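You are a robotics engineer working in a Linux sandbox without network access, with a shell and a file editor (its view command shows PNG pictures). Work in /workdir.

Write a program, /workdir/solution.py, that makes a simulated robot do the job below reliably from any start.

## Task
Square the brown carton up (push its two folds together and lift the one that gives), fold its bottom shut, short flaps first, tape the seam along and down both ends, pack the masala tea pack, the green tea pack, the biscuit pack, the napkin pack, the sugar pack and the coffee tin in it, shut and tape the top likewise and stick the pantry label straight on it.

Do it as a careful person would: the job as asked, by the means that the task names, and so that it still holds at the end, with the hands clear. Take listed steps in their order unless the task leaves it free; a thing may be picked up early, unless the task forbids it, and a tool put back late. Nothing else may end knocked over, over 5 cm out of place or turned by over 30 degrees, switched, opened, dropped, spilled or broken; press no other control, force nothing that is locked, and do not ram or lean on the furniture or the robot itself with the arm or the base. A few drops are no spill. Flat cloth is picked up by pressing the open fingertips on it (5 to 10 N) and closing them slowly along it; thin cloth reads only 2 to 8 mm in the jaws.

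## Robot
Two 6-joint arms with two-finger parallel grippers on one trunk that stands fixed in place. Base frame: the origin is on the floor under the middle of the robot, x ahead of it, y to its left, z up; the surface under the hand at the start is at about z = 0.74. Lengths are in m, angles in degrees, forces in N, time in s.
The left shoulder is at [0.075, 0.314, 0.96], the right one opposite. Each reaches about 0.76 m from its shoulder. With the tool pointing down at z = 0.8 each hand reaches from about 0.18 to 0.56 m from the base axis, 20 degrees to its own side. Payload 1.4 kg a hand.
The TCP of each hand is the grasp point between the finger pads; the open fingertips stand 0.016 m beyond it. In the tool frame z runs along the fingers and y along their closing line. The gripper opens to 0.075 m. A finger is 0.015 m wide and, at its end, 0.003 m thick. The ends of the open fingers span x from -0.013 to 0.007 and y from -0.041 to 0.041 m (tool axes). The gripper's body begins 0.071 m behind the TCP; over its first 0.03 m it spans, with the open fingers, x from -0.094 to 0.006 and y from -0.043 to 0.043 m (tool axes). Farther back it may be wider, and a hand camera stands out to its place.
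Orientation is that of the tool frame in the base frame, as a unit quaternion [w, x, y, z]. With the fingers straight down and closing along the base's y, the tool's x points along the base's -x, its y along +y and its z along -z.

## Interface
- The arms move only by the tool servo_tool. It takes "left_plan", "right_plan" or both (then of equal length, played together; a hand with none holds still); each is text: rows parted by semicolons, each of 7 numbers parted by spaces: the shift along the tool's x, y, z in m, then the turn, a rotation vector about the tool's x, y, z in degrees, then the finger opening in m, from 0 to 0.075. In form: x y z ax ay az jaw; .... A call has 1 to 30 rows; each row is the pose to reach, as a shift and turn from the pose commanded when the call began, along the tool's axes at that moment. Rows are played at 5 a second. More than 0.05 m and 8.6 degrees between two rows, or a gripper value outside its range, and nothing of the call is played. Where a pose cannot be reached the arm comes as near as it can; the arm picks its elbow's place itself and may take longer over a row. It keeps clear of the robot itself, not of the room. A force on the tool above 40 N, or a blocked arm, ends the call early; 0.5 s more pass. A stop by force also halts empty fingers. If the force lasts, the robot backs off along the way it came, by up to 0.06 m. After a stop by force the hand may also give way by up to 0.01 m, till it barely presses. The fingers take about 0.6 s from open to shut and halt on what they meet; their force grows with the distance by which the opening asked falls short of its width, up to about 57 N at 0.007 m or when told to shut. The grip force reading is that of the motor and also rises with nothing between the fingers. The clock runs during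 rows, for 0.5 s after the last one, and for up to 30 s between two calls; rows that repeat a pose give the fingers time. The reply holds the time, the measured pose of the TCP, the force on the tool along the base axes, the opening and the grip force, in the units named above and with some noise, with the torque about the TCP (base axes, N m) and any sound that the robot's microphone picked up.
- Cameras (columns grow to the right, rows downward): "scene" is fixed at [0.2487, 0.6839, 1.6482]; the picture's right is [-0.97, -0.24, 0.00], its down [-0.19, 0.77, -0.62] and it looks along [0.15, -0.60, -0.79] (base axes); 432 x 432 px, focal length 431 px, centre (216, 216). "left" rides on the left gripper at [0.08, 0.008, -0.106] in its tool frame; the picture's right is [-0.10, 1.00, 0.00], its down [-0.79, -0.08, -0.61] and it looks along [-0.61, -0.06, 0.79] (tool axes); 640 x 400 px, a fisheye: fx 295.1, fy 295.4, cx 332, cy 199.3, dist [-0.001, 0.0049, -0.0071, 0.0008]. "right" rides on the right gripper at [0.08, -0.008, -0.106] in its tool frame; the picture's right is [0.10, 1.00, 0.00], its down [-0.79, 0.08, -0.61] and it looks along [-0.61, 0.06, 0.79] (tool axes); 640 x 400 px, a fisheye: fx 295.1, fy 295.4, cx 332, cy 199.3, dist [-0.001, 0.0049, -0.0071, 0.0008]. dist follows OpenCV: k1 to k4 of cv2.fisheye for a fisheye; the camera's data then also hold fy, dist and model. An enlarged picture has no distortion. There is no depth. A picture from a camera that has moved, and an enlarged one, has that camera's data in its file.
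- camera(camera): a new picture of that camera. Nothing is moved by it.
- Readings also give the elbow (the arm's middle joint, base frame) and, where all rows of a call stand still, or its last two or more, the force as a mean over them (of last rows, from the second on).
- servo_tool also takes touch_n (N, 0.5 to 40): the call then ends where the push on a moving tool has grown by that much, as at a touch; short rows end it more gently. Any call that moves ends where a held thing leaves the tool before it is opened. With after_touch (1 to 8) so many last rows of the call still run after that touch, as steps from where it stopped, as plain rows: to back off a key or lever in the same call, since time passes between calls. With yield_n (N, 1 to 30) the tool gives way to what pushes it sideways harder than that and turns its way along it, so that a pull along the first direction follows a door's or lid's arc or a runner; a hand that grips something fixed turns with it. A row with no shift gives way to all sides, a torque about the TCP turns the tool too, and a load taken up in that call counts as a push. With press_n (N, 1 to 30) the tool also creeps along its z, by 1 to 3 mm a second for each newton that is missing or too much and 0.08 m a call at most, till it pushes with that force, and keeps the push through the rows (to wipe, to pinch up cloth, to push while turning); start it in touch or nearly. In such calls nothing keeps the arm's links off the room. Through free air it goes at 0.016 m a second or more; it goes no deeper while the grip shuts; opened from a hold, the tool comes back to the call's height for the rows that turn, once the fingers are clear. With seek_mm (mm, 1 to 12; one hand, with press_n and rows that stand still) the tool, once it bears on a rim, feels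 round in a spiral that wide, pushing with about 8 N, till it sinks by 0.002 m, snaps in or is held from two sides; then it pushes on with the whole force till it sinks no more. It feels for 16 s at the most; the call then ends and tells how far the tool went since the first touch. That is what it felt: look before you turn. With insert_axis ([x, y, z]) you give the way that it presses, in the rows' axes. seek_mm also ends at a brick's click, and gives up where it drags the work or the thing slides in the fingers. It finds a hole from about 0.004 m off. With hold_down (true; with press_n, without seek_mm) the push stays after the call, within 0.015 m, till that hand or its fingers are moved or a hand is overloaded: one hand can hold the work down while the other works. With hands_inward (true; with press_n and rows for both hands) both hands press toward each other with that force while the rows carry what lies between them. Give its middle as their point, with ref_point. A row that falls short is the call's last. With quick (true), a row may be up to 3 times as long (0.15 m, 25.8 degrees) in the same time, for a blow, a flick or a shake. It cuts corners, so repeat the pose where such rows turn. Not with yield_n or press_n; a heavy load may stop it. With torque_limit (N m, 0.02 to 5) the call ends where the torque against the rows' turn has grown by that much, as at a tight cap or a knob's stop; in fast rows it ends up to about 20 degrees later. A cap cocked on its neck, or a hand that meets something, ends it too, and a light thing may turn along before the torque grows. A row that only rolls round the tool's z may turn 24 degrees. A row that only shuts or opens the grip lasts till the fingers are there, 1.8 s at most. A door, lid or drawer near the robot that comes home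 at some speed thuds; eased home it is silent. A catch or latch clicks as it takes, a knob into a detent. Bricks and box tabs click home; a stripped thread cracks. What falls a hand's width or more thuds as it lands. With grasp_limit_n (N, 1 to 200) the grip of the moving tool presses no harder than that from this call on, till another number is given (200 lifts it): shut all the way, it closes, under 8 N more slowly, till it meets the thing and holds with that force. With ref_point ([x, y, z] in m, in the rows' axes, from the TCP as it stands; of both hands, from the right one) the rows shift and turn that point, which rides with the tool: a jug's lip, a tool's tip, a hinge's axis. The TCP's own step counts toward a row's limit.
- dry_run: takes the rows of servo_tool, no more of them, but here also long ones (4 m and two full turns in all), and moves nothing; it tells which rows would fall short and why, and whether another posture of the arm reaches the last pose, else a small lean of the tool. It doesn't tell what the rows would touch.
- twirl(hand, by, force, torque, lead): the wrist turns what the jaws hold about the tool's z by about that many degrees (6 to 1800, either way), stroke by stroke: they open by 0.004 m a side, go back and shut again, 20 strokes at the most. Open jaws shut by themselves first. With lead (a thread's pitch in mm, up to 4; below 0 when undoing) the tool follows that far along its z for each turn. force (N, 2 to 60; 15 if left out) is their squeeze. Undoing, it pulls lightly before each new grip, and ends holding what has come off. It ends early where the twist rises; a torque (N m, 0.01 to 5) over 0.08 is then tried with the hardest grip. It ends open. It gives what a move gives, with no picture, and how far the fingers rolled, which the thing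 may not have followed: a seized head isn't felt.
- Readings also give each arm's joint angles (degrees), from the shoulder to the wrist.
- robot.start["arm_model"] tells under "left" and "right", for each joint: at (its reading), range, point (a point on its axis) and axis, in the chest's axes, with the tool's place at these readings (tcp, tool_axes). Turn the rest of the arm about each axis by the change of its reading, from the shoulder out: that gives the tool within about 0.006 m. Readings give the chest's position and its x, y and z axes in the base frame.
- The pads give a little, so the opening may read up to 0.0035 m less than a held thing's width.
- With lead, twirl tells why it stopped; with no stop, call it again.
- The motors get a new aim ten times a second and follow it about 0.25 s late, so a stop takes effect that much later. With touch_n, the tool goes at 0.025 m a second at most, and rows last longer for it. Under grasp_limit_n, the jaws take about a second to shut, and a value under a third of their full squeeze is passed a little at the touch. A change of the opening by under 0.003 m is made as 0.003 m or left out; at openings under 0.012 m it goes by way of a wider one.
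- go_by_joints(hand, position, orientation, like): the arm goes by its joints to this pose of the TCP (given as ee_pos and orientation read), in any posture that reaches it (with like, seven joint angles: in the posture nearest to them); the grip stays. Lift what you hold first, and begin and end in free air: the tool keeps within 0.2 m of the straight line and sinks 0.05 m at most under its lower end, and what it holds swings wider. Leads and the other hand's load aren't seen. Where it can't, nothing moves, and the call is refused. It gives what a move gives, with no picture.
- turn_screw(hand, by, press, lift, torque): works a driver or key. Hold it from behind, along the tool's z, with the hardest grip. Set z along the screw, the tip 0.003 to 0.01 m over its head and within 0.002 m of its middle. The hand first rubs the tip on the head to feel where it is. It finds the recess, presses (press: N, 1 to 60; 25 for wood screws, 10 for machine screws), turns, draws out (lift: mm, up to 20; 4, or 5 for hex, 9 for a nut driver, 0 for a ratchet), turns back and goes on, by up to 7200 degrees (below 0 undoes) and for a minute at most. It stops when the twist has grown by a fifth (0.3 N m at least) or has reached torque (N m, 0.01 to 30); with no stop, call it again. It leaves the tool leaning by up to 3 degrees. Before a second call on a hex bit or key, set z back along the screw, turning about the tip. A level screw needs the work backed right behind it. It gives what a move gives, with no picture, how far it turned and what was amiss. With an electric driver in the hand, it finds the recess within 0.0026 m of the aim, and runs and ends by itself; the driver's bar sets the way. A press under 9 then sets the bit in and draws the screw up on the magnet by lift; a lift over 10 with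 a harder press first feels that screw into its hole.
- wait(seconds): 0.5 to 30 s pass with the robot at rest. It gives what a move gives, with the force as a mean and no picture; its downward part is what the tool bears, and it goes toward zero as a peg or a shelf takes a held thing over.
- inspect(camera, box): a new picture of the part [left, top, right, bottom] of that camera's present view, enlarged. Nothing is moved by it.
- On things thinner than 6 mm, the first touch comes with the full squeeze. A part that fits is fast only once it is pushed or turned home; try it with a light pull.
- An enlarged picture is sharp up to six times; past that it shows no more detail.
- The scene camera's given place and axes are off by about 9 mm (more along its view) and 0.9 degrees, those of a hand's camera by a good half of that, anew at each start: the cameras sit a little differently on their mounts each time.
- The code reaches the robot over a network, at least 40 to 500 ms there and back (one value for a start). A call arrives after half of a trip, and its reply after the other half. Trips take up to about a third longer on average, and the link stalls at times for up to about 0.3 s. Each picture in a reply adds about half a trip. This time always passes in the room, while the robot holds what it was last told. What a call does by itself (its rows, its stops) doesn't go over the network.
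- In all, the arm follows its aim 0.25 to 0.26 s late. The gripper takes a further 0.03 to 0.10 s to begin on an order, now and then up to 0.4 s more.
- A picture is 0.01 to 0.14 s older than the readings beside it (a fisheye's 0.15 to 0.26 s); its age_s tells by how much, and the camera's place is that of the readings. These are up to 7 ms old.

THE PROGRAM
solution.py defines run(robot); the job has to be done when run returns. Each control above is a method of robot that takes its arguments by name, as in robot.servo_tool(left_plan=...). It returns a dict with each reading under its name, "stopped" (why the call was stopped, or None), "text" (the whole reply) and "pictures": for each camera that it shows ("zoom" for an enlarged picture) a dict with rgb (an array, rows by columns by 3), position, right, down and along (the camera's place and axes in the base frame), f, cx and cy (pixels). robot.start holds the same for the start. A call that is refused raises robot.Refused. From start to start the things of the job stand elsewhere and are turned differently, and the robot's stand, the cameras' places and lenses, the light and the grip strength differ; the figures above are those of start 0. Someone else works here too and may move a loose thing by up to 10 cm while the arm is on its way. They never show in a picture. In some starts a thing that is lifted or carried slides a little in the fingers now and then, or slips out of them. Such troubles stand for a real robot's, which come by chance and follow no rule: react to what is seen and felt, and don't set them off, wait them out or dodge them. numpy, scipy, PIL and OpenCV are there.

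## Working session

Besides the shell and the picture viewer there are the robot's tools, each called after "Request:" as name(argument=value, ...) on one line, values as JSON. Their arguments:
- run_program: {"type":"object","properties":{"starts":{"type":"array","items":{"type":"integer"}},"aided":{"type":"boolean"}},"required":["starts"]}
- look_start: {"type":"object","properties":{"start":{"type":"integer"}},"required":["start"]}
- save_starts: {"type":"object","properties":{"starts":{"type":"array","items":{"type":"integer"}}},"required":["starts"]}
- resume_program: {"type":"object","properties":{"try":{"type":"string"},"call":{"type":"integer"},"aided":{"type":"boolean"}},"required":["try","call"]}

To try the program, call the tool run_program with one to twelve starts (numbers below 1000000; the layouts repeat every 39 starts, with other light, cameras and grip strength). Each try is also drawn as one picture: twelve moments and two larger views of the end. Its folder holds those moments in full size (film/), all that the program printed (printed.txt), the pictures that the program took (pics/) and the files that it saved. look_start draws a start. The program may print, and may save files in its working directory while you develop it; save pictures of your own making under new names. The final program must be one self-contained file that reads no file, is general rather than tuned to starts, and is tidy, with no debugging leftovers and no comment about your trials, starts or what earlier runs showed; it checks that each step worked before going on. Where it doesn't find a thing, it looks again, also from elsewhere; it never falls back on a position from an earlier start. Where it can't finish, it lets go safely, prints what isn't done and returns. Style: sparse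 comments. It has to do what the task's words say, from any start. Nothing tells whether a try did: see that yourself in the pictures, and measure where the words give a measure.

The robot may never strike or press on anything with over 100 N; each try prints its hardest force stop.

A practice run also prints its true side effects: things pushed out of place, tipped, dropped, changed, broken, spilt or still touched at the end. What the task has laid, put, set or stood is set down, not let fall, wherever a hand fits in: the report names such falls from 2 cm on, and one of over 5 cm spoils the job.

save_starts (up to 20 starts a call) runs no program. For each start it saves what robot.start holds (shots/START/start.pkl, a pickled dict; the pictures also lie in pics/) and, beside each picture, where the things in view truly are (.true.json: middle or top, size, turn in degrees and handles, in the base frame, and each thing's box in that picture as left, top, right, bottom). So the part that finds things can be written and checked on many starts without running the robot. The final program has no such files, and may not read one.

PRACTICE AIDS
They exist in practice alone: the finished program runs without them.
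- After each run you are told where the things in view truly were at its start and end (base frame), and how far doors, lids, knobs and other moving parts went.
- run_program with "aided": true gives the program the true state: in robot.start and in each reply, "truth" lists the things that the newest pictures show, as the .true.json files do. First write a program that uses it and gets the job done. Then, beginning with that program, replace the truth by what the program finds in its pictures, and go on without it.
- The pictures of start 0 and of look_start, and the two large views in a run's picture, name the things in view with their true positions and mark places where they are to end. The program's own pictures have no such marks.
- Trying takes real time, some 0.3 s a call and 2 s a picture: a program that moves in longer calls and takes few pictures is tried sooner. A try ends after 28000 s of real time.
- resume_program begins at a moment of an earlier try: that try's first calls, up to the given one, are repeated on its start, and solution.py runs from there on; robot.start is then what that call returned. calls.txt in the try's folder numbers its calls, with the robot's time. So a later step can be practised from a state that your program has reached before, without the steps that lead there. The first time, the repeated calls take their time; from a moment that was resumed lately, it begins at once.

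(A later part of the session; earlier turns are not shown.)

```bash
cd /workdir; for s in 126 121 156 161 163 166; do echo "== $s"; grep -E "DROP|search_gun|plan_recovery|Trying|STOP|Failed|grasp_gun" runs/111_start$s/log.txt | cut -c1-190; done; wc src/*.py
```

```text
== 126
t763 c338 grasp_gun True w 0.0218 gun [0.439, -0.505, 0.769] 25 err [-21, -9] 0.1 
DROP c339 at 26/42 from tape_once [0.44, -0.43, 1.03]
DROP c343 at 19/42 from put_gun [0.43, -0.49, 1.0]
STOP c347 ['tape_end', 'tape_once', 'put_gun'] stopped in row 8 (right hand): the held thing left the tool; the commanded pose is now the measured one [[-60, 37, 107, 31, 62, 95]]
t834 c367 search_gun A mid [0.477, -0.534, 0.769] 26 q0.87 truth [0.499, -0.527, 0.769] yaw 27.0 tilt 0 handle [0.424, -0.585, 0.769] 
t834 c367 grasp_gun False w 0.0751 gun [0.506, -0.509, 0.769] 26 err [-22, -8] -1.3 
t834 c367 plan_recovery A -> [0.439, -0.505] 25 tip 0 grip -0.115 aside 0 
t844 c373 grasp_gun True w 0.0218 gun [0.508, -0.508, 0.769] 26 err [-20, -7] -0.6 
t864 c384 grasp_gun True w 0.0218 gun [0.445, -0.505, 0.769] 25 err [-22, -4] 0.7 
DROP c421 at 3/42 from put_gun [0.45, -0.31, 1.17]
Trying again to tape the bottom from one end: the tape gun was not found.
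Trying again to tape the bottom from one end: the tape gun was not found.
[('w', "r=f(*a,**k); s=hasattr(a[0],'robot') and _safe(say)(r,*a,**k"), ('search_gun', "scene.gun = scene.sure('tape gun', found)"), ('sure', "raise Failed(f'the {name} was not found')")] Fa
== 121
t806 c393 grasp_gun True w 0.0219 gun [0.576, -0.533, 0.769] 4 err [-6, -5] -0.9 
t827 c406 grasp_gun True w 0.0219 gun [0.565, -0.528, 0.769] 33 err [0, 2] 1.3 
DROP c407 at 29/42 from tape_once [0.51, -0.42, 1.07]
t861 c422 search_gun C mid [0.506, -0.474, 0.789] 70 q0.83 truth [0.501, -0.472, 0.789] yaw 74.0 tilt 90 handle [0.474, -0.562, 0.772] 
t861 c422 plan_recovery C -> [0.541, -0.457] 10 tip 42.0 grip -0.115 aside 12 
t865 c424 grasp_gun False w 0.0751 gun [0.511, -0.45, 0.793] 73 err [9, -16] -1.3 
t865 c424 plan_recovery C -> [0.514, -0.437] 13 tip 42.0 grip -0.115 aside 24 
t876 c432 grasp_gun False w 0.0597 gun [0.511, -0.449, 0.793] 73 err [9, -15] -1.4 
t876 c432 plan_recovery C -> [0.514, -0.437] 13 tip 42.0 grip -0.115 aside 24 
t885 c439 grasp_gun False w 0.0597 gun [0.511, -0.448, 0.793] 73 err [9, -15] -1.5 
t885 c439 plan_recovery C -> [0.514, -0.437] 13 tip 42.0 grip -0.115 aside 24 
t894 c446 grasp_gun False w 0.0597 gun [0.511, -0.449, 0.793] 73 err [9, -15] -1.2 
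t894 c446 plan_recovery C -> [0.514, -0.437] 13 tip 42.0 grip -0.115 aside 24 
t903 c453 grasp_gun False w 0.0597 gun [0.511, -0.448, 0.793] 73 err [8, -15] -1.3 
t903 c453 plan_recovery C -> [0.514, -0.437] 13 tip 42.0 grip -0.115 aside 24 
t915 c463 grasp_gun False w 0.0597 gun [0.51, -0.45, 0.793] 73 err [8, -16] -0.8 
t915 c463 plan_recovery C -> [0.547, -0.445] 3 tip 42.0 grip -0.115 aside 12 
t927 c473 grasp_gun False w 0.0602 gun [0.511, -0.449, 0.793] 73 err [8, -15] -0.2 
t927 c473 plan_recovery C -> [0.514, -0.437] 13 tip 42.0 grip -0.115 aside 24 
t936 c480 grasp_gun False w 0.0605 gun [0.511, -0.446, 0.793] 73 err [8, -12] -0.1 
t936 c480 plan_recovery C -> [0.514, -0.435] 13 tip 42.0 grip -0.115 aside 24 
t946 c487 grasp_gun False w 0.0597 gun [0.511, -0.447, 0.793] 73 err [9, -12] -1.1 
t946 c487 plan_recovery C -> [0.514, -0.436] 13 tip 42.0 grip -0.115 aside 24 
t955 c494 grasp_gun False w 0.0597 gun [0.51, -0.448, 0.793] 73 err [8, -13] -1.1 
Trying again to tape the bottom from one end: the tape gun could not be brought back.
t965 c499 plan_recovery C -> [0.514, -0.436] 13 tip 42.0 grip -0.115 aside 24 
t980 c509 grasp_gun False w 0.0602 gun [0.51, -0.456, 0.793] 73 err [-7, -17] 1.0 
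t980 c509 plan_recovery C -> [0.547, -0.45] 2 tip 42.0 grip -0.145 aside 12 
t990 c517 grasp_gun False w 0.0602 gun [0.526, -0.453, 0.793] 72 err [9, -14] -0.2 
t990 c517 plan_recovery C -> [0.522, -0.439] 12 tip 42.0 grip -0.115 aside 24 
t1001 c525 grasp_gun False w 0.0597 gun [0.527, -0.449, 0.793] 72 err [9, -10] -0.4 
t1001 c525 plan_recovery C -> [0.523, -0.437] 12 tip 42.0 grip -0.115 aside 24 
t1010 c533 grasp_gun False w 0.0597 gun [0.526, -0.452, 0.793] 71 err [7, -13] -0.5 
t1010 c533 plan_recovery C -> [0.522, -0.438] 12 tip 42.0 grip -0.115 aside 24 
t1020 c541 grasp_gun False w 0.0597 gun [0.525, -0.454, 0.793] 72 err [7, -15] -0.4 
t1020 c541 plan_recovery C -> [0.522, -0.439] 12 tip 42.0 grip -0.115 aside 24 
t1030 c548 grasp_gun False w 0.0594 gun [0.526, -0.453, 0.793] 72 err [8, -14] -1.5 
t1030 c548 plan_recovery C -> [0.522, -0.439] 12 tip 42.0 grip -0.115 aside 24 
t1039 c555 grasp_gun False w 0.0597 gun [0.525, -0.456, 0.793] 72 err [8, -17] -1.4 
t1039 c555 plan_recovery C -> [0.522, -0.441] 12 tip 42.0 grip -0.115 aside 24 
t1049 c563 grasp_gun False w 0.0597 gun [0.524, -0.46, 0.793] 72 err [6, -21] -1.2 
t1049 c563 plan_recovery C -> [0.521, -0.443] 12 tip 42.0 grip -0.115 aside 24 
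t1060 c572 grasp_gun False w 0.0605 gun [0.524, -0.46, 0.793] 72 err [6, -21] -1.1 
t1060 c572 plan_recovery C -> [0.559, -0.454] 1 tip 42.0 grip -0.145 aside 12 
t1072 c582 grasp_gun False w 0.0602 gun [0.525, -0.456, 0.793] 73 err [7, -17] 0.5 
Trying again to tape the bottom from one end: the tape gun could not be brought back.
t1084 c588 plan_recovery C -> [0.522, -0.441] 13 tip 42.0 grip -0.115 aside 24 
t1097 c596 grasp_gun False w 0.0597 gun [0.526, -0.453, 0.793] 72 err [8, -15] -1.1 
t1097 c596 plan_recovery C -> [0.522, -0.439] 12 tip 42.0 grip -0.115 aside 24 
t1107 c604 grasp_gun False w 0.0597 gun [0.525, -0.456, 0.793] 72 err [6, -18] -0.7 
t1107 c604 plan_recovery C -> [0.522, -0.441] 13 tip 42.0 grip -0.115 aside 24 
t1117 c612 grasp_gun False w 0.0597 gun [0.525, -0.457, 0.793] 72 err [6, -19] -0.8 
t1117 c612 plan_recovery C -> [0.522, -0.441] 13 tip 42.0 grip -0.115 aside 24 
t1127 c619 grasp_gun False w 0.0605 gun [0.524, -0.459, 0.793] 73 err [6, -21] -1.5 
t1127 c619 plan_recovery C -> [0.559, -0.453] 2 tip 42.0 grip -0.145 aside 12 
t1137 c627 grasp_gun False w 0.0599 gun [0.528, -0.454, 0.793] 73 err [9, -16] -0.2 
t1137 c627 plan_recovery C -> [0.523, -0.44] 13 tip 42.0 grip -0.115 aside 24 
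t1149 c637 grasp_gun False w 0.0597 gun [0.529, -0.447, 0.793] 73 err [10, -9] -0.4 
t1149 c637 plan_recovery C -> [0.524, -0.436] 13 tip 42.0 grip -0.115 aside 24 
t1159 c645 grasp_gun False w 0.0597 gun [0.528, -0.449, 0.793] 72 err [10, -11] -0.5 
t1159 c645 plan_recovery C -> [0.523, -0.437] 13 tip 42.0 grip -0.115 aside 24 
t1169 c653 grasp_gun False w 0.0597 gun [0.528, -0.449, 0.793] 73 err [9, -11] -0.4 
t1169 c653 plan_recovery C -> [0.523, -0.437] 13 tip 42.0 grip -0.115 aside 24 
t1179 c661 grasp_gun False w 0.0597 gun [0.528, -0.449, 0.793] 73 err [9, -11] -1.4 
t1179 c661 plan_recovery C -> [0.523, -0.437] 13 tip 42.0 grip -0.115 aside 24 
t1189 c669 grasp_gun False w 0.0597 gun [0.528, -0.451, 0.793] 73 err [9, -13] -1.4 
[('tape_once', 'take_gun(rig, scene)'), ('take_gun', 'recover_gun(rig, scene)'), ('recover_gun', "raise Failed('the tape gun could not be brought back')")] Failed('the tape gun could not be 
== 156
STOP c173 ['clear', 'w', 'pick'] stopped in row 4 (left hand): the held thing left the tool; the commanded pose is now the measured one [[19, 62, 54, 28, 68, -45]]
t791 c371 grasp_gun True w 0.0218 gun [0.483, -0.382, 0.769] 25 err [18, 6] 0.3 
t812 c383 grasp_gun True w 0.0218 gun [0.468, -0.377, 0.769] 49 err [11, 10] 2.1 
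DROP c384 at 23/39 from tape_once [0.45, -0.39, 1.03]
DROP c388 at 1/44 from put_gun [0.43, -0.36, 1.12]
t862 c401 search_gun A mid [0.466, -0.405, 0.769] 94 q0.75 truth [0.458, -0.408, 0.769] yaw 93.0 tilt 0 handle [0.48, -0.5, 0.769] 
t862 c401 plan_recovery A -> [0.468, -0.377] 49 tip 0 grip -0.115 aside 0 
t875 c410 grasp_gun True w 0.0218 gun [0.455, -0.362, 0.769] 95 err [8, 9] 2.2 
t904 c423 grasp_gun False w 0.0598 gun [0.477, -0.369, 0.769] 51 err [5, 12] 2.8 
t913 c431 grasp_gun True w 0.0218 gun [0.486, -0.367, 0.769] 51 err [14, 13] 1.9 
DROP c432 at 28/39 from tape_once [0.45, -0.38, 1.06]
t967 c455 grasp_gun True w 0.0218 gun [0.488, -0.373, 0.769] 54 err [14, 12] 1.7 
t1202 c553 grasp_gun True w 0.0218 gun [0.489, -0.369, 0.769] 55 err [9, 7] 1.9 
DROP c554 at 23/36 from tape_once [0.44, -0.39, 1.05]
t1252 c577 grasp_gun True w 0.0218 gun [0.509, -0.378, 0.769] 52 err [10, 4] 1.6 
DROP c578 at 38/43 from tape_once [0.41, -0.37, 1.11]
t1303 c600 search_gun D mid [0.449, -0.43, 0.794] 125 q0.53 truth [0.439, -0.428, 0.789] yaw 121.0 tilt 90 handle [0.487, -0.508, 0.772] 
t1303 c600 plan_recovery D -> [0.522, -0.405] 49 tip -42.0 grip -0.115 aside 24 
t1340 c618 search_gun C mid [0.485, -0.393, 0.789] -173 q0.51 truth [0.439, -0.428, 0.789] yaw 121.0 tilt 90 handle [0.487, -0.508, 0.772] 
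t1340 c618 grasp_gun False w 0.0746 gun [0.447, -0.398, 0.793] -173 err [35, 3] 65.6 
t1340 c618 plan_recovery C -> [0.356, -0.452] 151 tip 42.0 grip 0.020 aside 0 
t1381 c636 search_gun C mid [0.451, -0.426, 0.789] 122 q0.70 truth [0.439, -0.428, 0.789] yaw 121.0 tilt 90 handle [0.487, -0.508, 0.772] 
t1381 c636 grasp_gun False w 0.0746 gun [0.431, -0.394, 0.793] 122 err [19, 7] 0.6 
t1381 c636 plan_recovery C -> [0.342, -0.443] 151 tip 42.0 grip -0.145 aside 0 
t1394 c642 grasp_gun True w 0.0338 gun [0.431, -0.385, 0.793] 122 err [19, 16] 0.6 
t1433 c660 search_gun A mid [0.406, -0.425, 0.769] 120 q0.72 truth [0.397, -0.426, 0.769] yaw 119.0 tilt 0 handle [0.457, -0.5, 0.769] 
t1433 c660 plan_recovery A -> [0.509, -0.378] 52 tip 0 grip -0.115 aside 0 
t1444 c666 grasp_gun True w 0.0218 gun [0.379, -0.395, 0.769] 120 err [10, 4] 1.2 
t1476 c682 grasp_gun True w 0.0221 gun [0.506, -0.374, 0.769] 55 err [13, 13] 2.0 
DROP c683 at 23/36 from tape_once [0.44, -0.39, 1.06]
t1527 c706 grasp_gun True w 0.0221 gun [0.525, -0.368, 0.769] 53 err [17, 17] 2.1 
STOP c707 ['tape_end', 'tape_once', 'take_gun'] stopped in row 7 (right hand): the held thing left the tool; the commanded pose is now the measured one [[-33, 45, 84, 47, 62, 94]]
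t1542 c717 grasp_gun True w 0.0218 gun [0.511, -0.37, 0.769] 57 err [13, 11] 1.3 
STOP c718 ['tape_end', 'tape_once', 'take_gun'] stopped in row 6 (right hand): the held thing left the tool; the commanded pose is now the measured one [[-34, 48, 81, 50, 61, 89]]
t1557 c728 grasp_gun True w 0.0218 gun [0.509, -0.37, 0.769] 60 err [11, 8] 1.8 
== 161
t692 c347 grasp_gun True w 0.0218 gun [0.515, -0.458, 0.769] 10 err [4, 1] -0.7 
t712 c359 grasp_gun True w 0.0218 gun [0.524, -0.453, 0.769] 44 err [9, 9] 0.8 
DROP c360 at 30/39 from tape_once [0.46, -0.39, 1.09]
DROP c364 at 16/44 from put_gun [0.46, -0.44, 1.04]
t760 c377 search_gun A mid [0.546, -0.441, 0.769] 99 q0.86 truth [0.547, -0.441, 0.769] yaw 99.0 tilt 0 handle [0.578, -0.531, 0.769] 
t760 c377 plan_recovery A -> [0.513, -0.467] 44 tip 0 grip -0.115 aside 0 
t770 c383 grasp_gun True w 0.022 gun [0.531, -0.399, 0.769] 100 err [6, 11] 0.4 
t795 c395 search_gun A mid [0.498, -0.5, 0.769] 46 q0.89 truth [0.495, -0.506, 0.769] yaw 46.0 tilt 0 handle [0.443, -0.586, 0.769] 
t818 c409 grasp_gun True w 0.0218 gun [0.521, -0.469, 0.769] 46 err [4, 5] 0.8 
DROP c410 at 25/39 from tape_once [0.47, -0.42, 1.06]
t862 c432 grasp_gun True w 0.0218 gun [0.537, -0.474, 0.769] 46 err [6, 3] 0.8 
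t1081 c529 grasp_gun True w 0.0218 gun [0.539, -0.478, 0.769] 48 err [5, 4] 1.6 
DROP c530 at 30/39 from tape_once [0.43, -0.39, 1.1]
t1127 c552 search_gun B mid [0.404, -0.565, 0.767] 99 q0.69 truth [0.4, -0.566, 0.767] yaw 101.0 tilt 176 handle [0.401, -0.661, 0.76] 
t1127 c552 plan_recovery B -> [0.423, -0.431] 104 tip -80 grip -0.115 aside 0 
t1151 c563 search_gun B mid [0.403, -0.566, 0.767] 99 q0.75 truth [0.4, -0.566, 0.767] yaw 101.0 tilt 176 handle [0.401, -0.661, 0.76] 
t1151 c563 grasp_gun False w 0.0748 gun [0.406, -0.528, 0.767] 99 err [23, 3] -1.5 
t1151 c563 plan_recovery B -> [0.423, -0.432] 104 tip -80 grip -0.115 aside 0 
t1172 c574 search_gun B mid [0.402, -0.563, 0.767] 99 q0.75 truth [0.4, -0.566, 0.767] yaw 101.0 tilt 176 handle [0.401, -0.661, 0.76] 
t1172 c574 grasp_gun False w 0.0748 gun [0.405, -0.525, 0.767] 99 err [22, 7] -2.5 
t1172 c574 plan_recovery B -> [0.423, -0.431] 104 tip -80 grip -0.115 aside 0 
t1205 c592 search_gun B mid [0.402, -0.563, 0.767] 99 q0.68 truth [0.4, -0.566, 0.767] yaw 101.0 tilt 176 handle [0.401, -0.661, 0.76] 
t1205 c592 grasp_gun False w 0.0748 gun [0.406, -0.525, 0.767] 99 err [22, 6] -2.2 
t1205 c592 plan_recovery B -> [0.423, -0.431] 104 tip -80 grip -0.115 aside 0 
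t1242 c610 search_gun B mid [0.4, -0.56, 0.767] 99 q0.69 truth [0.4, -0.566, 0.767] yaw 101.0 tilt 176 handle [0.401, -0.661, 0.76] 
t1242 c610 grasp_gun False w 0.0748 gun [0.404, -0.522, 0.767] 99 err [20, 10] -1.6 
t1242 c610 plan_recovery B -> [0.422, -0.431] 104 tip -80 grip -0.115 aside 0 
t1266 c621 search_gun B mid [0.402, -0.562, 0.767] 100 q0.75 truth [0.4, -0.566, 0.767] yaw 101.0 tilt 176 handle [0.401, -0.661, 0.76] 
t1266 c621 grasp_gun False w 0.0748 gun [0.405, -0.524, 0.767] 100 err [22, 7] -1.5 
t1266 c621 plan_recovery B -> [0.423, -0.431] 104 tip -80 grip -0.115 aside 0 
t1299 c639 search_gun B mid [0.402, -0.563, 0.767] 98 q0.69 truth [0.4, -0.566, 0.767] yaw 101.0 tilt 176 handle [0.401, -0.661, 0.76] 
t1299 c639 grasp_gun False w 0.0748 gun [0.406, -0.525, 0.767] 98 err [23, 7] -2.6 
t1299 c639 plan_recovery B -> [0.423, -0.431] 104 tip -80 grip -0.115 aside 0 
t1336 c657 search_gun B mid [0.401, -0.56, 0.767] 99 q0.68 truth [0.4, -0.566, 0.767] yaw 101.0 tilt 176 handle [0.401, -0.661, 0.76] 
t1336 c657 grasp_gun False w 0.0748 gun [0.405, -0.522, 0.767] 99 err [21, 10] -2.1 
t1336 c657 plan_recovery B -> [0.423, -0.431] 104 tip -80 grip -0.115 aside 0 
t1373 c675 search_gun B mid [0.402, -0.56, 0.767] 100 q0.69 truth [0.4, -0.566, 0.767] yaw 101.0 tilt 176 handle [0.401, -0.661, 0.76] 
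t1373 c675 grasp_gun False w 0.0748 gun [0.405, -0.522, 0.767] 100 err [21, 10] -1.3 
t1373 c675 plan_recovery B -> [0.423, -0.431] 104 tip -80 grip -0.115 aside 0 
t1387 c683 grasp_gun True w 0.0218 gun [0.406, -0.531, 0.767] 103 err [26, 2] 0.7 
t1416 c694 search_gun B mid [0.362, -0.526, 0.767] 92 q0.77 truth [0.362, -0.531, 0.767] yaw 93.0 tilt 176 handle [0.349, -0.625, 0.761] 
t1416 c694 plan_recovery B -> [0.419, -0.427] 103 tip -80 grip -0.115 aside 0 
t1427 c701 grasp_gun True w 0.0218 gun [0.374, -0.499, 0.767] 93 err [28, -4] 0.4 
t1467 c720 search_gun B mid [0.366, -0.502, 0.767] 89 q0.71 truth [0.364, -0.509, 0.767] yaw 91.0 tilt 176 handle [0.348, -0.603, 0.761] 
Trying again to tape the bottom from the other end: the tape gun could not be brought back.
t1477 c725 plan_recovery B -> [0.423, -0.446] 105 tip -80 grip -0.115 aside 0 
t1505 c739 search_gun B mid [0.365, -0.504, 0.767] 90 q0.76 truth [0.364, -0.509, 0.767] yaw 91.0 tilt 176 handle [0.348, -0.603, 0.761] 
t1505 c739 grasp_gun False w 0.075 gun [0.375, -0.466, 0.767] 90 err [21, 6] -0.9 
t1505 c739 plan_recovery B -> [0.423, -0.446] 105 tip -80 grip -0.115 aside 0 
t1529 c750 search_gun B mid [0.366, -0.505, 0.767] 89 q0.75 truth [0.364, -0.509, 0.767] yaw 91.0 tilt 176 handle [0.348, -0.603, 0.761] 
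t1529 c750 grasp_gun False w 0.075 gun [0.376, -0.468, 0.767] 89 err [22, 4] -1.7 
t1529 c750 plan_recovery B -> [0.423, -0.448] 104 tip -80 grip -0.115 aside 0 
t1564 c768 search_gun B mid [0.367, -0.508, 0.767] 90 q0.70 truth [0.364, -0.509, 0.767] yaw 91.0 tilt 176 handle [0.348, -0.603, 0.761] 
t1564 c768 grasp_gun False w 0.075 gun [0.377, -0.471, 0.767] 90 err [23, 1] -1.1 
t1564 c768 plan_recovery B -> [0.424, -0.449] 105 tip -80 grip -0.115 aside 0 
t1589 c779 search_gun B mid [0.364, -0.506, 0.767] 90 q0.75 truth [0.364, -0.509, 0.767] yaw 91.0 tilt 176 handle [0.348, -0.603, 0.761] 
t1589 c779 grasp_gun False w 0.075 gun [0.374, -0.469, 0.767] 90 err [20, 3] -0.9 
t1589 c779 plan_recovery B -> [0.422, -0.448] 105 tip -80 grip -0.115 aside 0 
t1612 c790 search_gun B mid [0.366, -0.504, 0.767] 89 q0.75 truth [0.364, -0.509, 0.767] yaw 91.0 tilt 176 handle [0.348, -0.603, 0.761] 
t1612 c790 grasp_gun False w 0.075 gun [0.376, -0.467, 0.767] 89 err [22, 5] -1.6 
t1612 c790 plan_recovery B -> [0.424, -0.447] 104 tip -80 grip -0.115 aside 0 
t1635 c801 search_gun B mid [0.366, -0.503, 0.767] 90 q0.76 truth [0.364, -0.509, 0.767] yaw 91.0 tilt 176 handle [0.348, -0.603, 0.761] 
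t1635 c801 grasp_gun False w 0.075 gun [0.375, -0.466, 0.767] 90 err [22, 7] -1.4 
t1635 c801 plan_recovery B -> [0.423, -0.446] 105 tip -80 grip -0.115 aside 0 
t1659 c812 search_gun B mid [0.365, -0.504, 0.767] 90 q0.76 truth [0.364, -0.509, 0.767] yaw 91.0 tilt 176 handle [0.348, -0.603, 0.761] 
t1659 c812 grasp_gun False w 0.075 gun [0.375, -0.467, 0.767] 90 err [21, 6] -1.0 
t1659 c812 plan_recovery B -> [0.423, -0.446] 105 tip -80 grip -0.115 aside 0 
t1682 c823 search_gun B mid [0.366, -0.502, 0.767] 90 q0.75 truth [0.364, -0.509, 0.767] yaw 91.0 tilt 176 handle [0.348, -0.603, 0.761] 
t1682 c823 grasp_gun False w 0.075 gun [0.375, -0.465, 0.767] 90 err [21, 7] -1.1 
t1682 c823 plan_recovery B -> [0.423, -0.446] 105 tip -80 grip -0.115 aside 0 
t1718 c841 search_gun B mid [0.366, -0.506, 0.767] 91 q0.71 truth [0.364, -0.509, 0.767] yaw 91.0 tilt 176 handle [0.348, -0.603, 0.761] 
t1718 c841 grasp_gun False w 0.075 gun [0.375, -0.469, 0.767] 91 err [21, 3] -0.3 
t1718 c841 plan_recovery B -> [0.427, -0.446] 104 tip -80 grip -0.115 aside 0 
t1743 c852 search_gun B mid [0.366, -0.503, 0.767] 90 q0.76 truth [0.364, -0.509, 0.767] yaw 91.0 tilt 176 handle [0.348, -0.603, 0.761] 
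t1743 c852 grasp_gun False w 0.075 gun [0.375, -0.466, 0.767] 90 err [21, 7] -1.4 
Trying again to tape the bottom from the other end: the tape gun could not be brought back.
t1749 c856 plan_recovery B -> [0.423, -0.446] 105 tip -80 grip -0.115 aside 0 
t1777 c869 search_gun B mid [0.366, -0.503, 0.767] 88 q0.76 truth [0.364, -0.509, 0.767] yaw 91.0 tilt 176 handle [0.348, -0.603, 0.761] 
t1777 c869 grasp_gun False w 0.075 gun [0.376, -0.467, 0.767] 88 err [22, 6] -2.5 
t1777 c869 plan_recovery B -> [0.424, -0.446] 104 tip -80 grip -0.115 aside 0 
t1799 c880 search_gun B mid [0.366, -0.507, 0.767] 89 q0.76 truth [0.364, -0.509, 0.767] yaw 91.0 tilt 176 handle [0.348, -0.603, 0.761] 
t1799 c880 grasp_gun False w 0.075 gun [0.377, -0.47, 0.767] 89 err [23, 2] -1.8 
t1799 c880 plan_recovery B -> [0.424, -0.449] 104 tip -80 grip -0.115 aside 0 
t1822 c891 search_gun B mid [0.366, -0.505, 0.767] 90 q0.76 truth [0.364, -0.509, 0.767] yaw 91.0 tilt 176 handle [0.348, -0.603, 0.761] 
t1822 c891 grasp_gun False w 0.075 gun [0.375, -0.468, 0.767] 90 err [22, 4] -1.1 
t1822 c891 plan_recovery B -> [0.423, -0.447] 105 tip -80 grip -0.115 aside 0 
t1846 c902 search_gun B mid [0.365, -0.502, 0.767] 90 q0.76 truth [0.364, -0.509, 0.767] yaw 91.0 tilt 176 handle [0.348, -0.603, 0.761] 
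t1846 c902 grasp_gun False w 0.075 gun [0.375, -0.466, 0.767] 90 err [21, 7] -1.3 
t1846 c902 plan_recovery B -> [0.423, -0.446] 105 tip -80 grip -0.115 aside 0 
t1869 c913 search_gun B mid [0.365, -0.503, 0.767] 90 q0.76 truth [0.364, -0.509, 0.767] yaw 91.0 tilt 176 handle [0.348, -0.603, 0.761] 
t1869 c913 grasp_gun False w 0.075 gun [0.375, -0.466, 0.767] 90 err [21, 6] -0.9 
t1869 c913 plan_recovery B -> [0.423, -0.446] 105 tip -80 grip -0.115 aside 0 
t1905 c931 search_gun B mid [0.366, -0.504, 0.767] 90 q0.72 truth [0.364, -0.509, 0.767] yaw 91.0 tilt 176 handle [0.348, -0.603, 0.761] 
t1905 c931 grasp_gun False w 0.075 gun [0.375, -0.467, 0.767] 90 err [21, 5] -0.6 
t1905 c931 plan_recovery B -> [0.423, -0.447] 105 tip -80 grip -0.115 aside 0 
t1929 c942 search_gun B mid [0.366, -0.505, 0.767] 89 q0.76 truth [0.364, -0.509, 0.767] yaw 91.0 tilt 176 handle [0.348, -0.603, 0.761] 
t1929 c942 grasp_gun False w 0.075 gun [0.376, -0.468, 0.767] 89 err [22, 4] -2.2 
t1929 c942 plan_recovery B -> [0.424, -0.447] 104 tip -80 grip -0.115 aside 0 
t1952 c953 search_gun B mid [0.365, -0.502, 0.767] 90 q0.76 truth [0.364, -0.509, 0.767] yaw 91.0 tilt 176 handle [0.348, -0.603, 0.761] 
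t1952 c953 grasp_gun False w 0.075 gun [0.375, -0.465, 0.767] 90 err [21, 7] -1.3 
t1952 c953 plan_recovery B -> [0.423, -0.446] 105 tip -80 grip -0.115 aside 0 
t1975 c964 search_gun B mid [0.365, -0.503, 0.767] 89 q0.76 truth [0.364, -0.509, 0.767] yaw 91.0 tilt 176 handle [0.348, -0.603, 0.761] 
t1975 c964 grasp_gun False w 0.075 gun [0.375, -0.466, 0.767] 89 err [21, 6] -1.8 
t1975 c964 plan_recovery B -> [0.423, -0.446] 104 tip -80 grip -0.115 aside 0 
t1998 c975 search_gun B mid [0.367, -0.505, 0.767] 89 q0.75 truth [0.364, -0.509, 0.767] yaw 91.0 tilt 176 handle [0.348, -0.603, 0.761] 
t1998 c975 grasp_gun False w 0.075 gun [0.377, -0.468, 0.767] 89 err [23, 4] -1.5 
[('tape_once', 'take_gun(rig, scene)'), ('take_gun', 'recover_gun(rig, scene)'), ('recover_gun', "raise Failed('the tape gun could not be brought back')")] Failed('the tape gun could not be 
== 163
t690 c325 grasp_gun True w 0.0218 gun [0.565, -0.435, 0.769] 14 err [0, -1] -1.3 
t711 c337 grasp_gun True w 0.0218 gun [0.563, -0.433, 0.769] 50 err [-4, 3] 0.6 
DROP c373 at 4/39 from put_gun [0.46, -0.32, 1.16]
t816 c385 search_gun C mid [0.522, -0.475, 0.789] 105 q0.82 truth [0.523, -0.476, 0.789] yaw 107.0 tilt 90 handle [0.55, -0.565, 0.772] 
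t816 c385 plan_recovery C -> [0.418, -0.463] 156 tip 42.0 grip 0.020 aside 0 
t826 c391 grasp_gun True w 0.054 gun [0.505, -0.422, 0.793] 106 err [0, 21] -0.2 
t855 c402 search_gun A mid [0.499, -0.407, 0.769] 145 q0.91 truth [0.506, -0.406, 0.769] yaw 144.0 tilt 0 handle [0.592, -0.447, 0.769] 
t855 c402 plan_recovery A -> [0.563, -0.433] 50 tip 0 grip -0.115 aside 0 
t867 c410 grasp_gun True w 0.0218 gun [0.461, -0.395, 0.769] 147 err [-7, 3] 0.5 
t903 c428 grasp_gun True w 0.0218 gun [0.564, -0.445, 0.769] 48 err [-7, -1] 0.6 
DROP c429 at 29/39 from tape_once [0.47, -0.39, 1.09]
Trying again to tape the bottom from one end: the tape gun was not found.
Trying again to tape the bottom from one end: the tape gun was not found.
[('w', "r=f(*a,**k); s=hasattr(a[0],'robot') and _safe(say)(r,*a,**k"), ('search_gun', "scene.gun = scene.sure('tape gun', found)"), ('sure', "raise Failed(f'the {name} was not found')")] Fa
== 166
t642 c312 grasp_gun True w 0.0218 gun [0.596, -0.411, 0.769] 8 err [5, 4] -0.2 
t663 c325 grasp_gun True w 0.0219 gun [0.602, -0.411, 0.769] 46 err [4, 9] 1.8 
DROP c326 at 25/42 from tape_once [0.52, -0.4, 1.05]
STOP c327 ['tape_end', 'tape_once', 'travel'] stopped in row 5 (right hand): the held thing left the tool; the commanded pose is now the measured one [[-32, 52, 63, 51, 60, 94]]
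t690 c340 search_gun A mid [0.586, -0.477, 0.769] 54 q0.89 truth [0.585, -0.484, 0.769] yaw 54.0 tilt 0 handle [0.544, -0.569, 0.769] 
t707 c350 grasp_gun True w 0.0218 gun [0.601, -0.445, 0.769] 55 err [7, 0] -1.5 
t726 c362 grasp_gun True w 0.0219 gun [0.586, -0.407, 0.769] 54 err [10, 17] 0.3 
DROP c363 at 25/39 from tape_once [0.51, -0.4, 1.07]
DROP c367 at 9/42 from put_gun [0.5, -0.39, 1.09]
t771 c380 search_gun A mid [0.515, -0.478, 0.769] 70 q0.87 truth [0.511, -0.487, 0.769] yaw 72.0 tilt 0 handle [0.498, -0.581, 0.769] 
t771 c380 plan_recovery A -> [0.586, -0.407] 54 tip 0 grip -0.115 aside 0 
t781 c386 grasp_gun True w 0.0218 gun [0.515, -0.443, 0.769] 72 err [9, 6] -0.5 
t813 c404 grasp_gun True w 0.0219 gun [0.588, -0.402, 0.769] 55 err [11, 16] 0.8 
t938 c467 grasp_gun True w 0.0218 gun [0.591, -0.402, 0.769] 54 err [8, 11] 0.4 
t1156 c569 grasp_gun True w 0.0219 gun [0.597, -0.399, 0.769] 55 err [9, 13] 1.6 
DROP c570 at 34/39 from tape_once [0.46, -0.37, 1.12]
t1189 c585 search_gun C mid [0.428, -0.418, 0.789] 71 q0.76 truth [0.424, -0.422, 0.789] yaw 73.0 tilt 90 handle [0.396, -0.511, 0.772] 
t1189 c585 plan_recovery C -> [0.589, -0.353] 20 tip 42.0 grip -0.115 aside 12 
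t1202 c592 grasp_gun False w 0.0603 gun [0.437, -0.394, 0.793] 72 err [11, -10] -0.2 
t1202 c592 plan_recovery C -> [0.589, -0.354] 20 tip 42.0 grip -0.115 aside 24 
t1211 c599 grasp_gun False w 0.06 gun [0.43, -0.406, 0.793] 72 err [-10, -19] 1.7 
t1211 c599 plan_recovery C -> [0.591, -0.35] 7 tip 42.0 grip -0.115 aside 0 
t1231 c610 search_gun C mid [0.439, -0.42, 0.789] 68 q0.77 truth [0.436, -0.425, 0.789] yaw 70.0 tilt 90 handle [0.403, -0.513, 0.772] 
t1231 c610 grasp_gun False w 0.075 gun [0.453, -0.385, 0.793] 68 err [14, 2] -2.1 
t1231 c610 plan_recovery C -> [0.591, -0.353] 20 tip 42.0 grip -0.115 aside 0 
t1242 c616 grasp_gun True w 0.0339 gun [0.446, -0.398, 0.793] 70 err [7, -11] 0.8 
t1268 c627 search_gun A mid [0.584, -0.417, 0.769] -10 q0.90 truth [0.58, -0.422, 0.769] yaw -10.0 tilt 0 handle [0.485, -0.423, 0.769] 
t1268 c627 plan_recovery A -> [0.597, -0.399] 55 tip 0 grip -0.115 aside 0 
t1277 c633 grasp_gun True w 0.0218 gun [0.627, -0.414, 0.769] -10 err [7, 2] -0.5 
t1301 c646 grasp_gun True w 0.022 gun [0.598, -0.401, 0.769] 55 err [5, 4] -0.4 
t1320 c660 grasp_gun True w 0.0219 gun [0.586, -0.394, 0.769] 55 err [10, 17] 1.5 
DROP c661 at 34/39 from tape_once [0.45, -0.37, 1.12]
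t1354 c676 search_gun C mid [0.513, -0.402, 0.789] 134 q0.83 truth [0.51, -0.404, 0.789] yaw 133.0 tilt 90 handle [0.574, -0.473, 0.772] 
t1354 c676 plan_recovery C -> [0.393, -0.4] -175 tip 42.0 grip 0.020 aside 0 
t1362 c682 grasp_gun True w 0.0538 gun [0.484, -0.363, 0.793] 133 err [7, 21] 0.1 
t1390 c693 search_gun A mid [0.423, -0.307, 0.769] 176 q0.85 truth [0.423, -0.309, 0.769] yaw 175.0 tilt 0 handle [0.518, -0.3, 0.769] 
t1390 c693 plan_recovery A -> [0.586, -0.394] 55 tip 0 grip -0.115 aside 0 
t1400 c701 grasp_gun True w 0.0221 gun [0.378, -0.311, 0.769] 176 err [-8, 10] 0.2 
t1432 c719 grasp_gun True w 0.0218 gun [0.578, -0.401, 0.769] 55 err [6, 5] 0.6 
DROP c720 at 22/36 from tape_once [0.5, -0.4, 1.06]
t1480 c742 grasp_gun True w 0.0219 gun [0.598, -0.412, 0.769] 53 err [3, 5] 1.0 
   244   1355  10127 src/a_base.py
    42    220   1861 src/a_view.py
   229   1473  11775 src/b_motion.py
   148   1134   8352 src/c_calibrate.py
   275   1978  14596 src/d_vision.py
   102    659   4795 src/e_carton.py
   181   1094   8992 src/f_scene.py
   306   2091  15489 src/g_goods.py
   135    950   7249 src/h_square.py
   190   1233   9057 src/i_turn.py
   205   1461  10679 src/j_flaps.py
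   401   2460  19293 src/k_tape.py
   126    811   6420 src/l_pack.py
   119    830   6656 src/m_label.py
    65    293   2619 src/z_run.py
  2768  18042 137960 total
```

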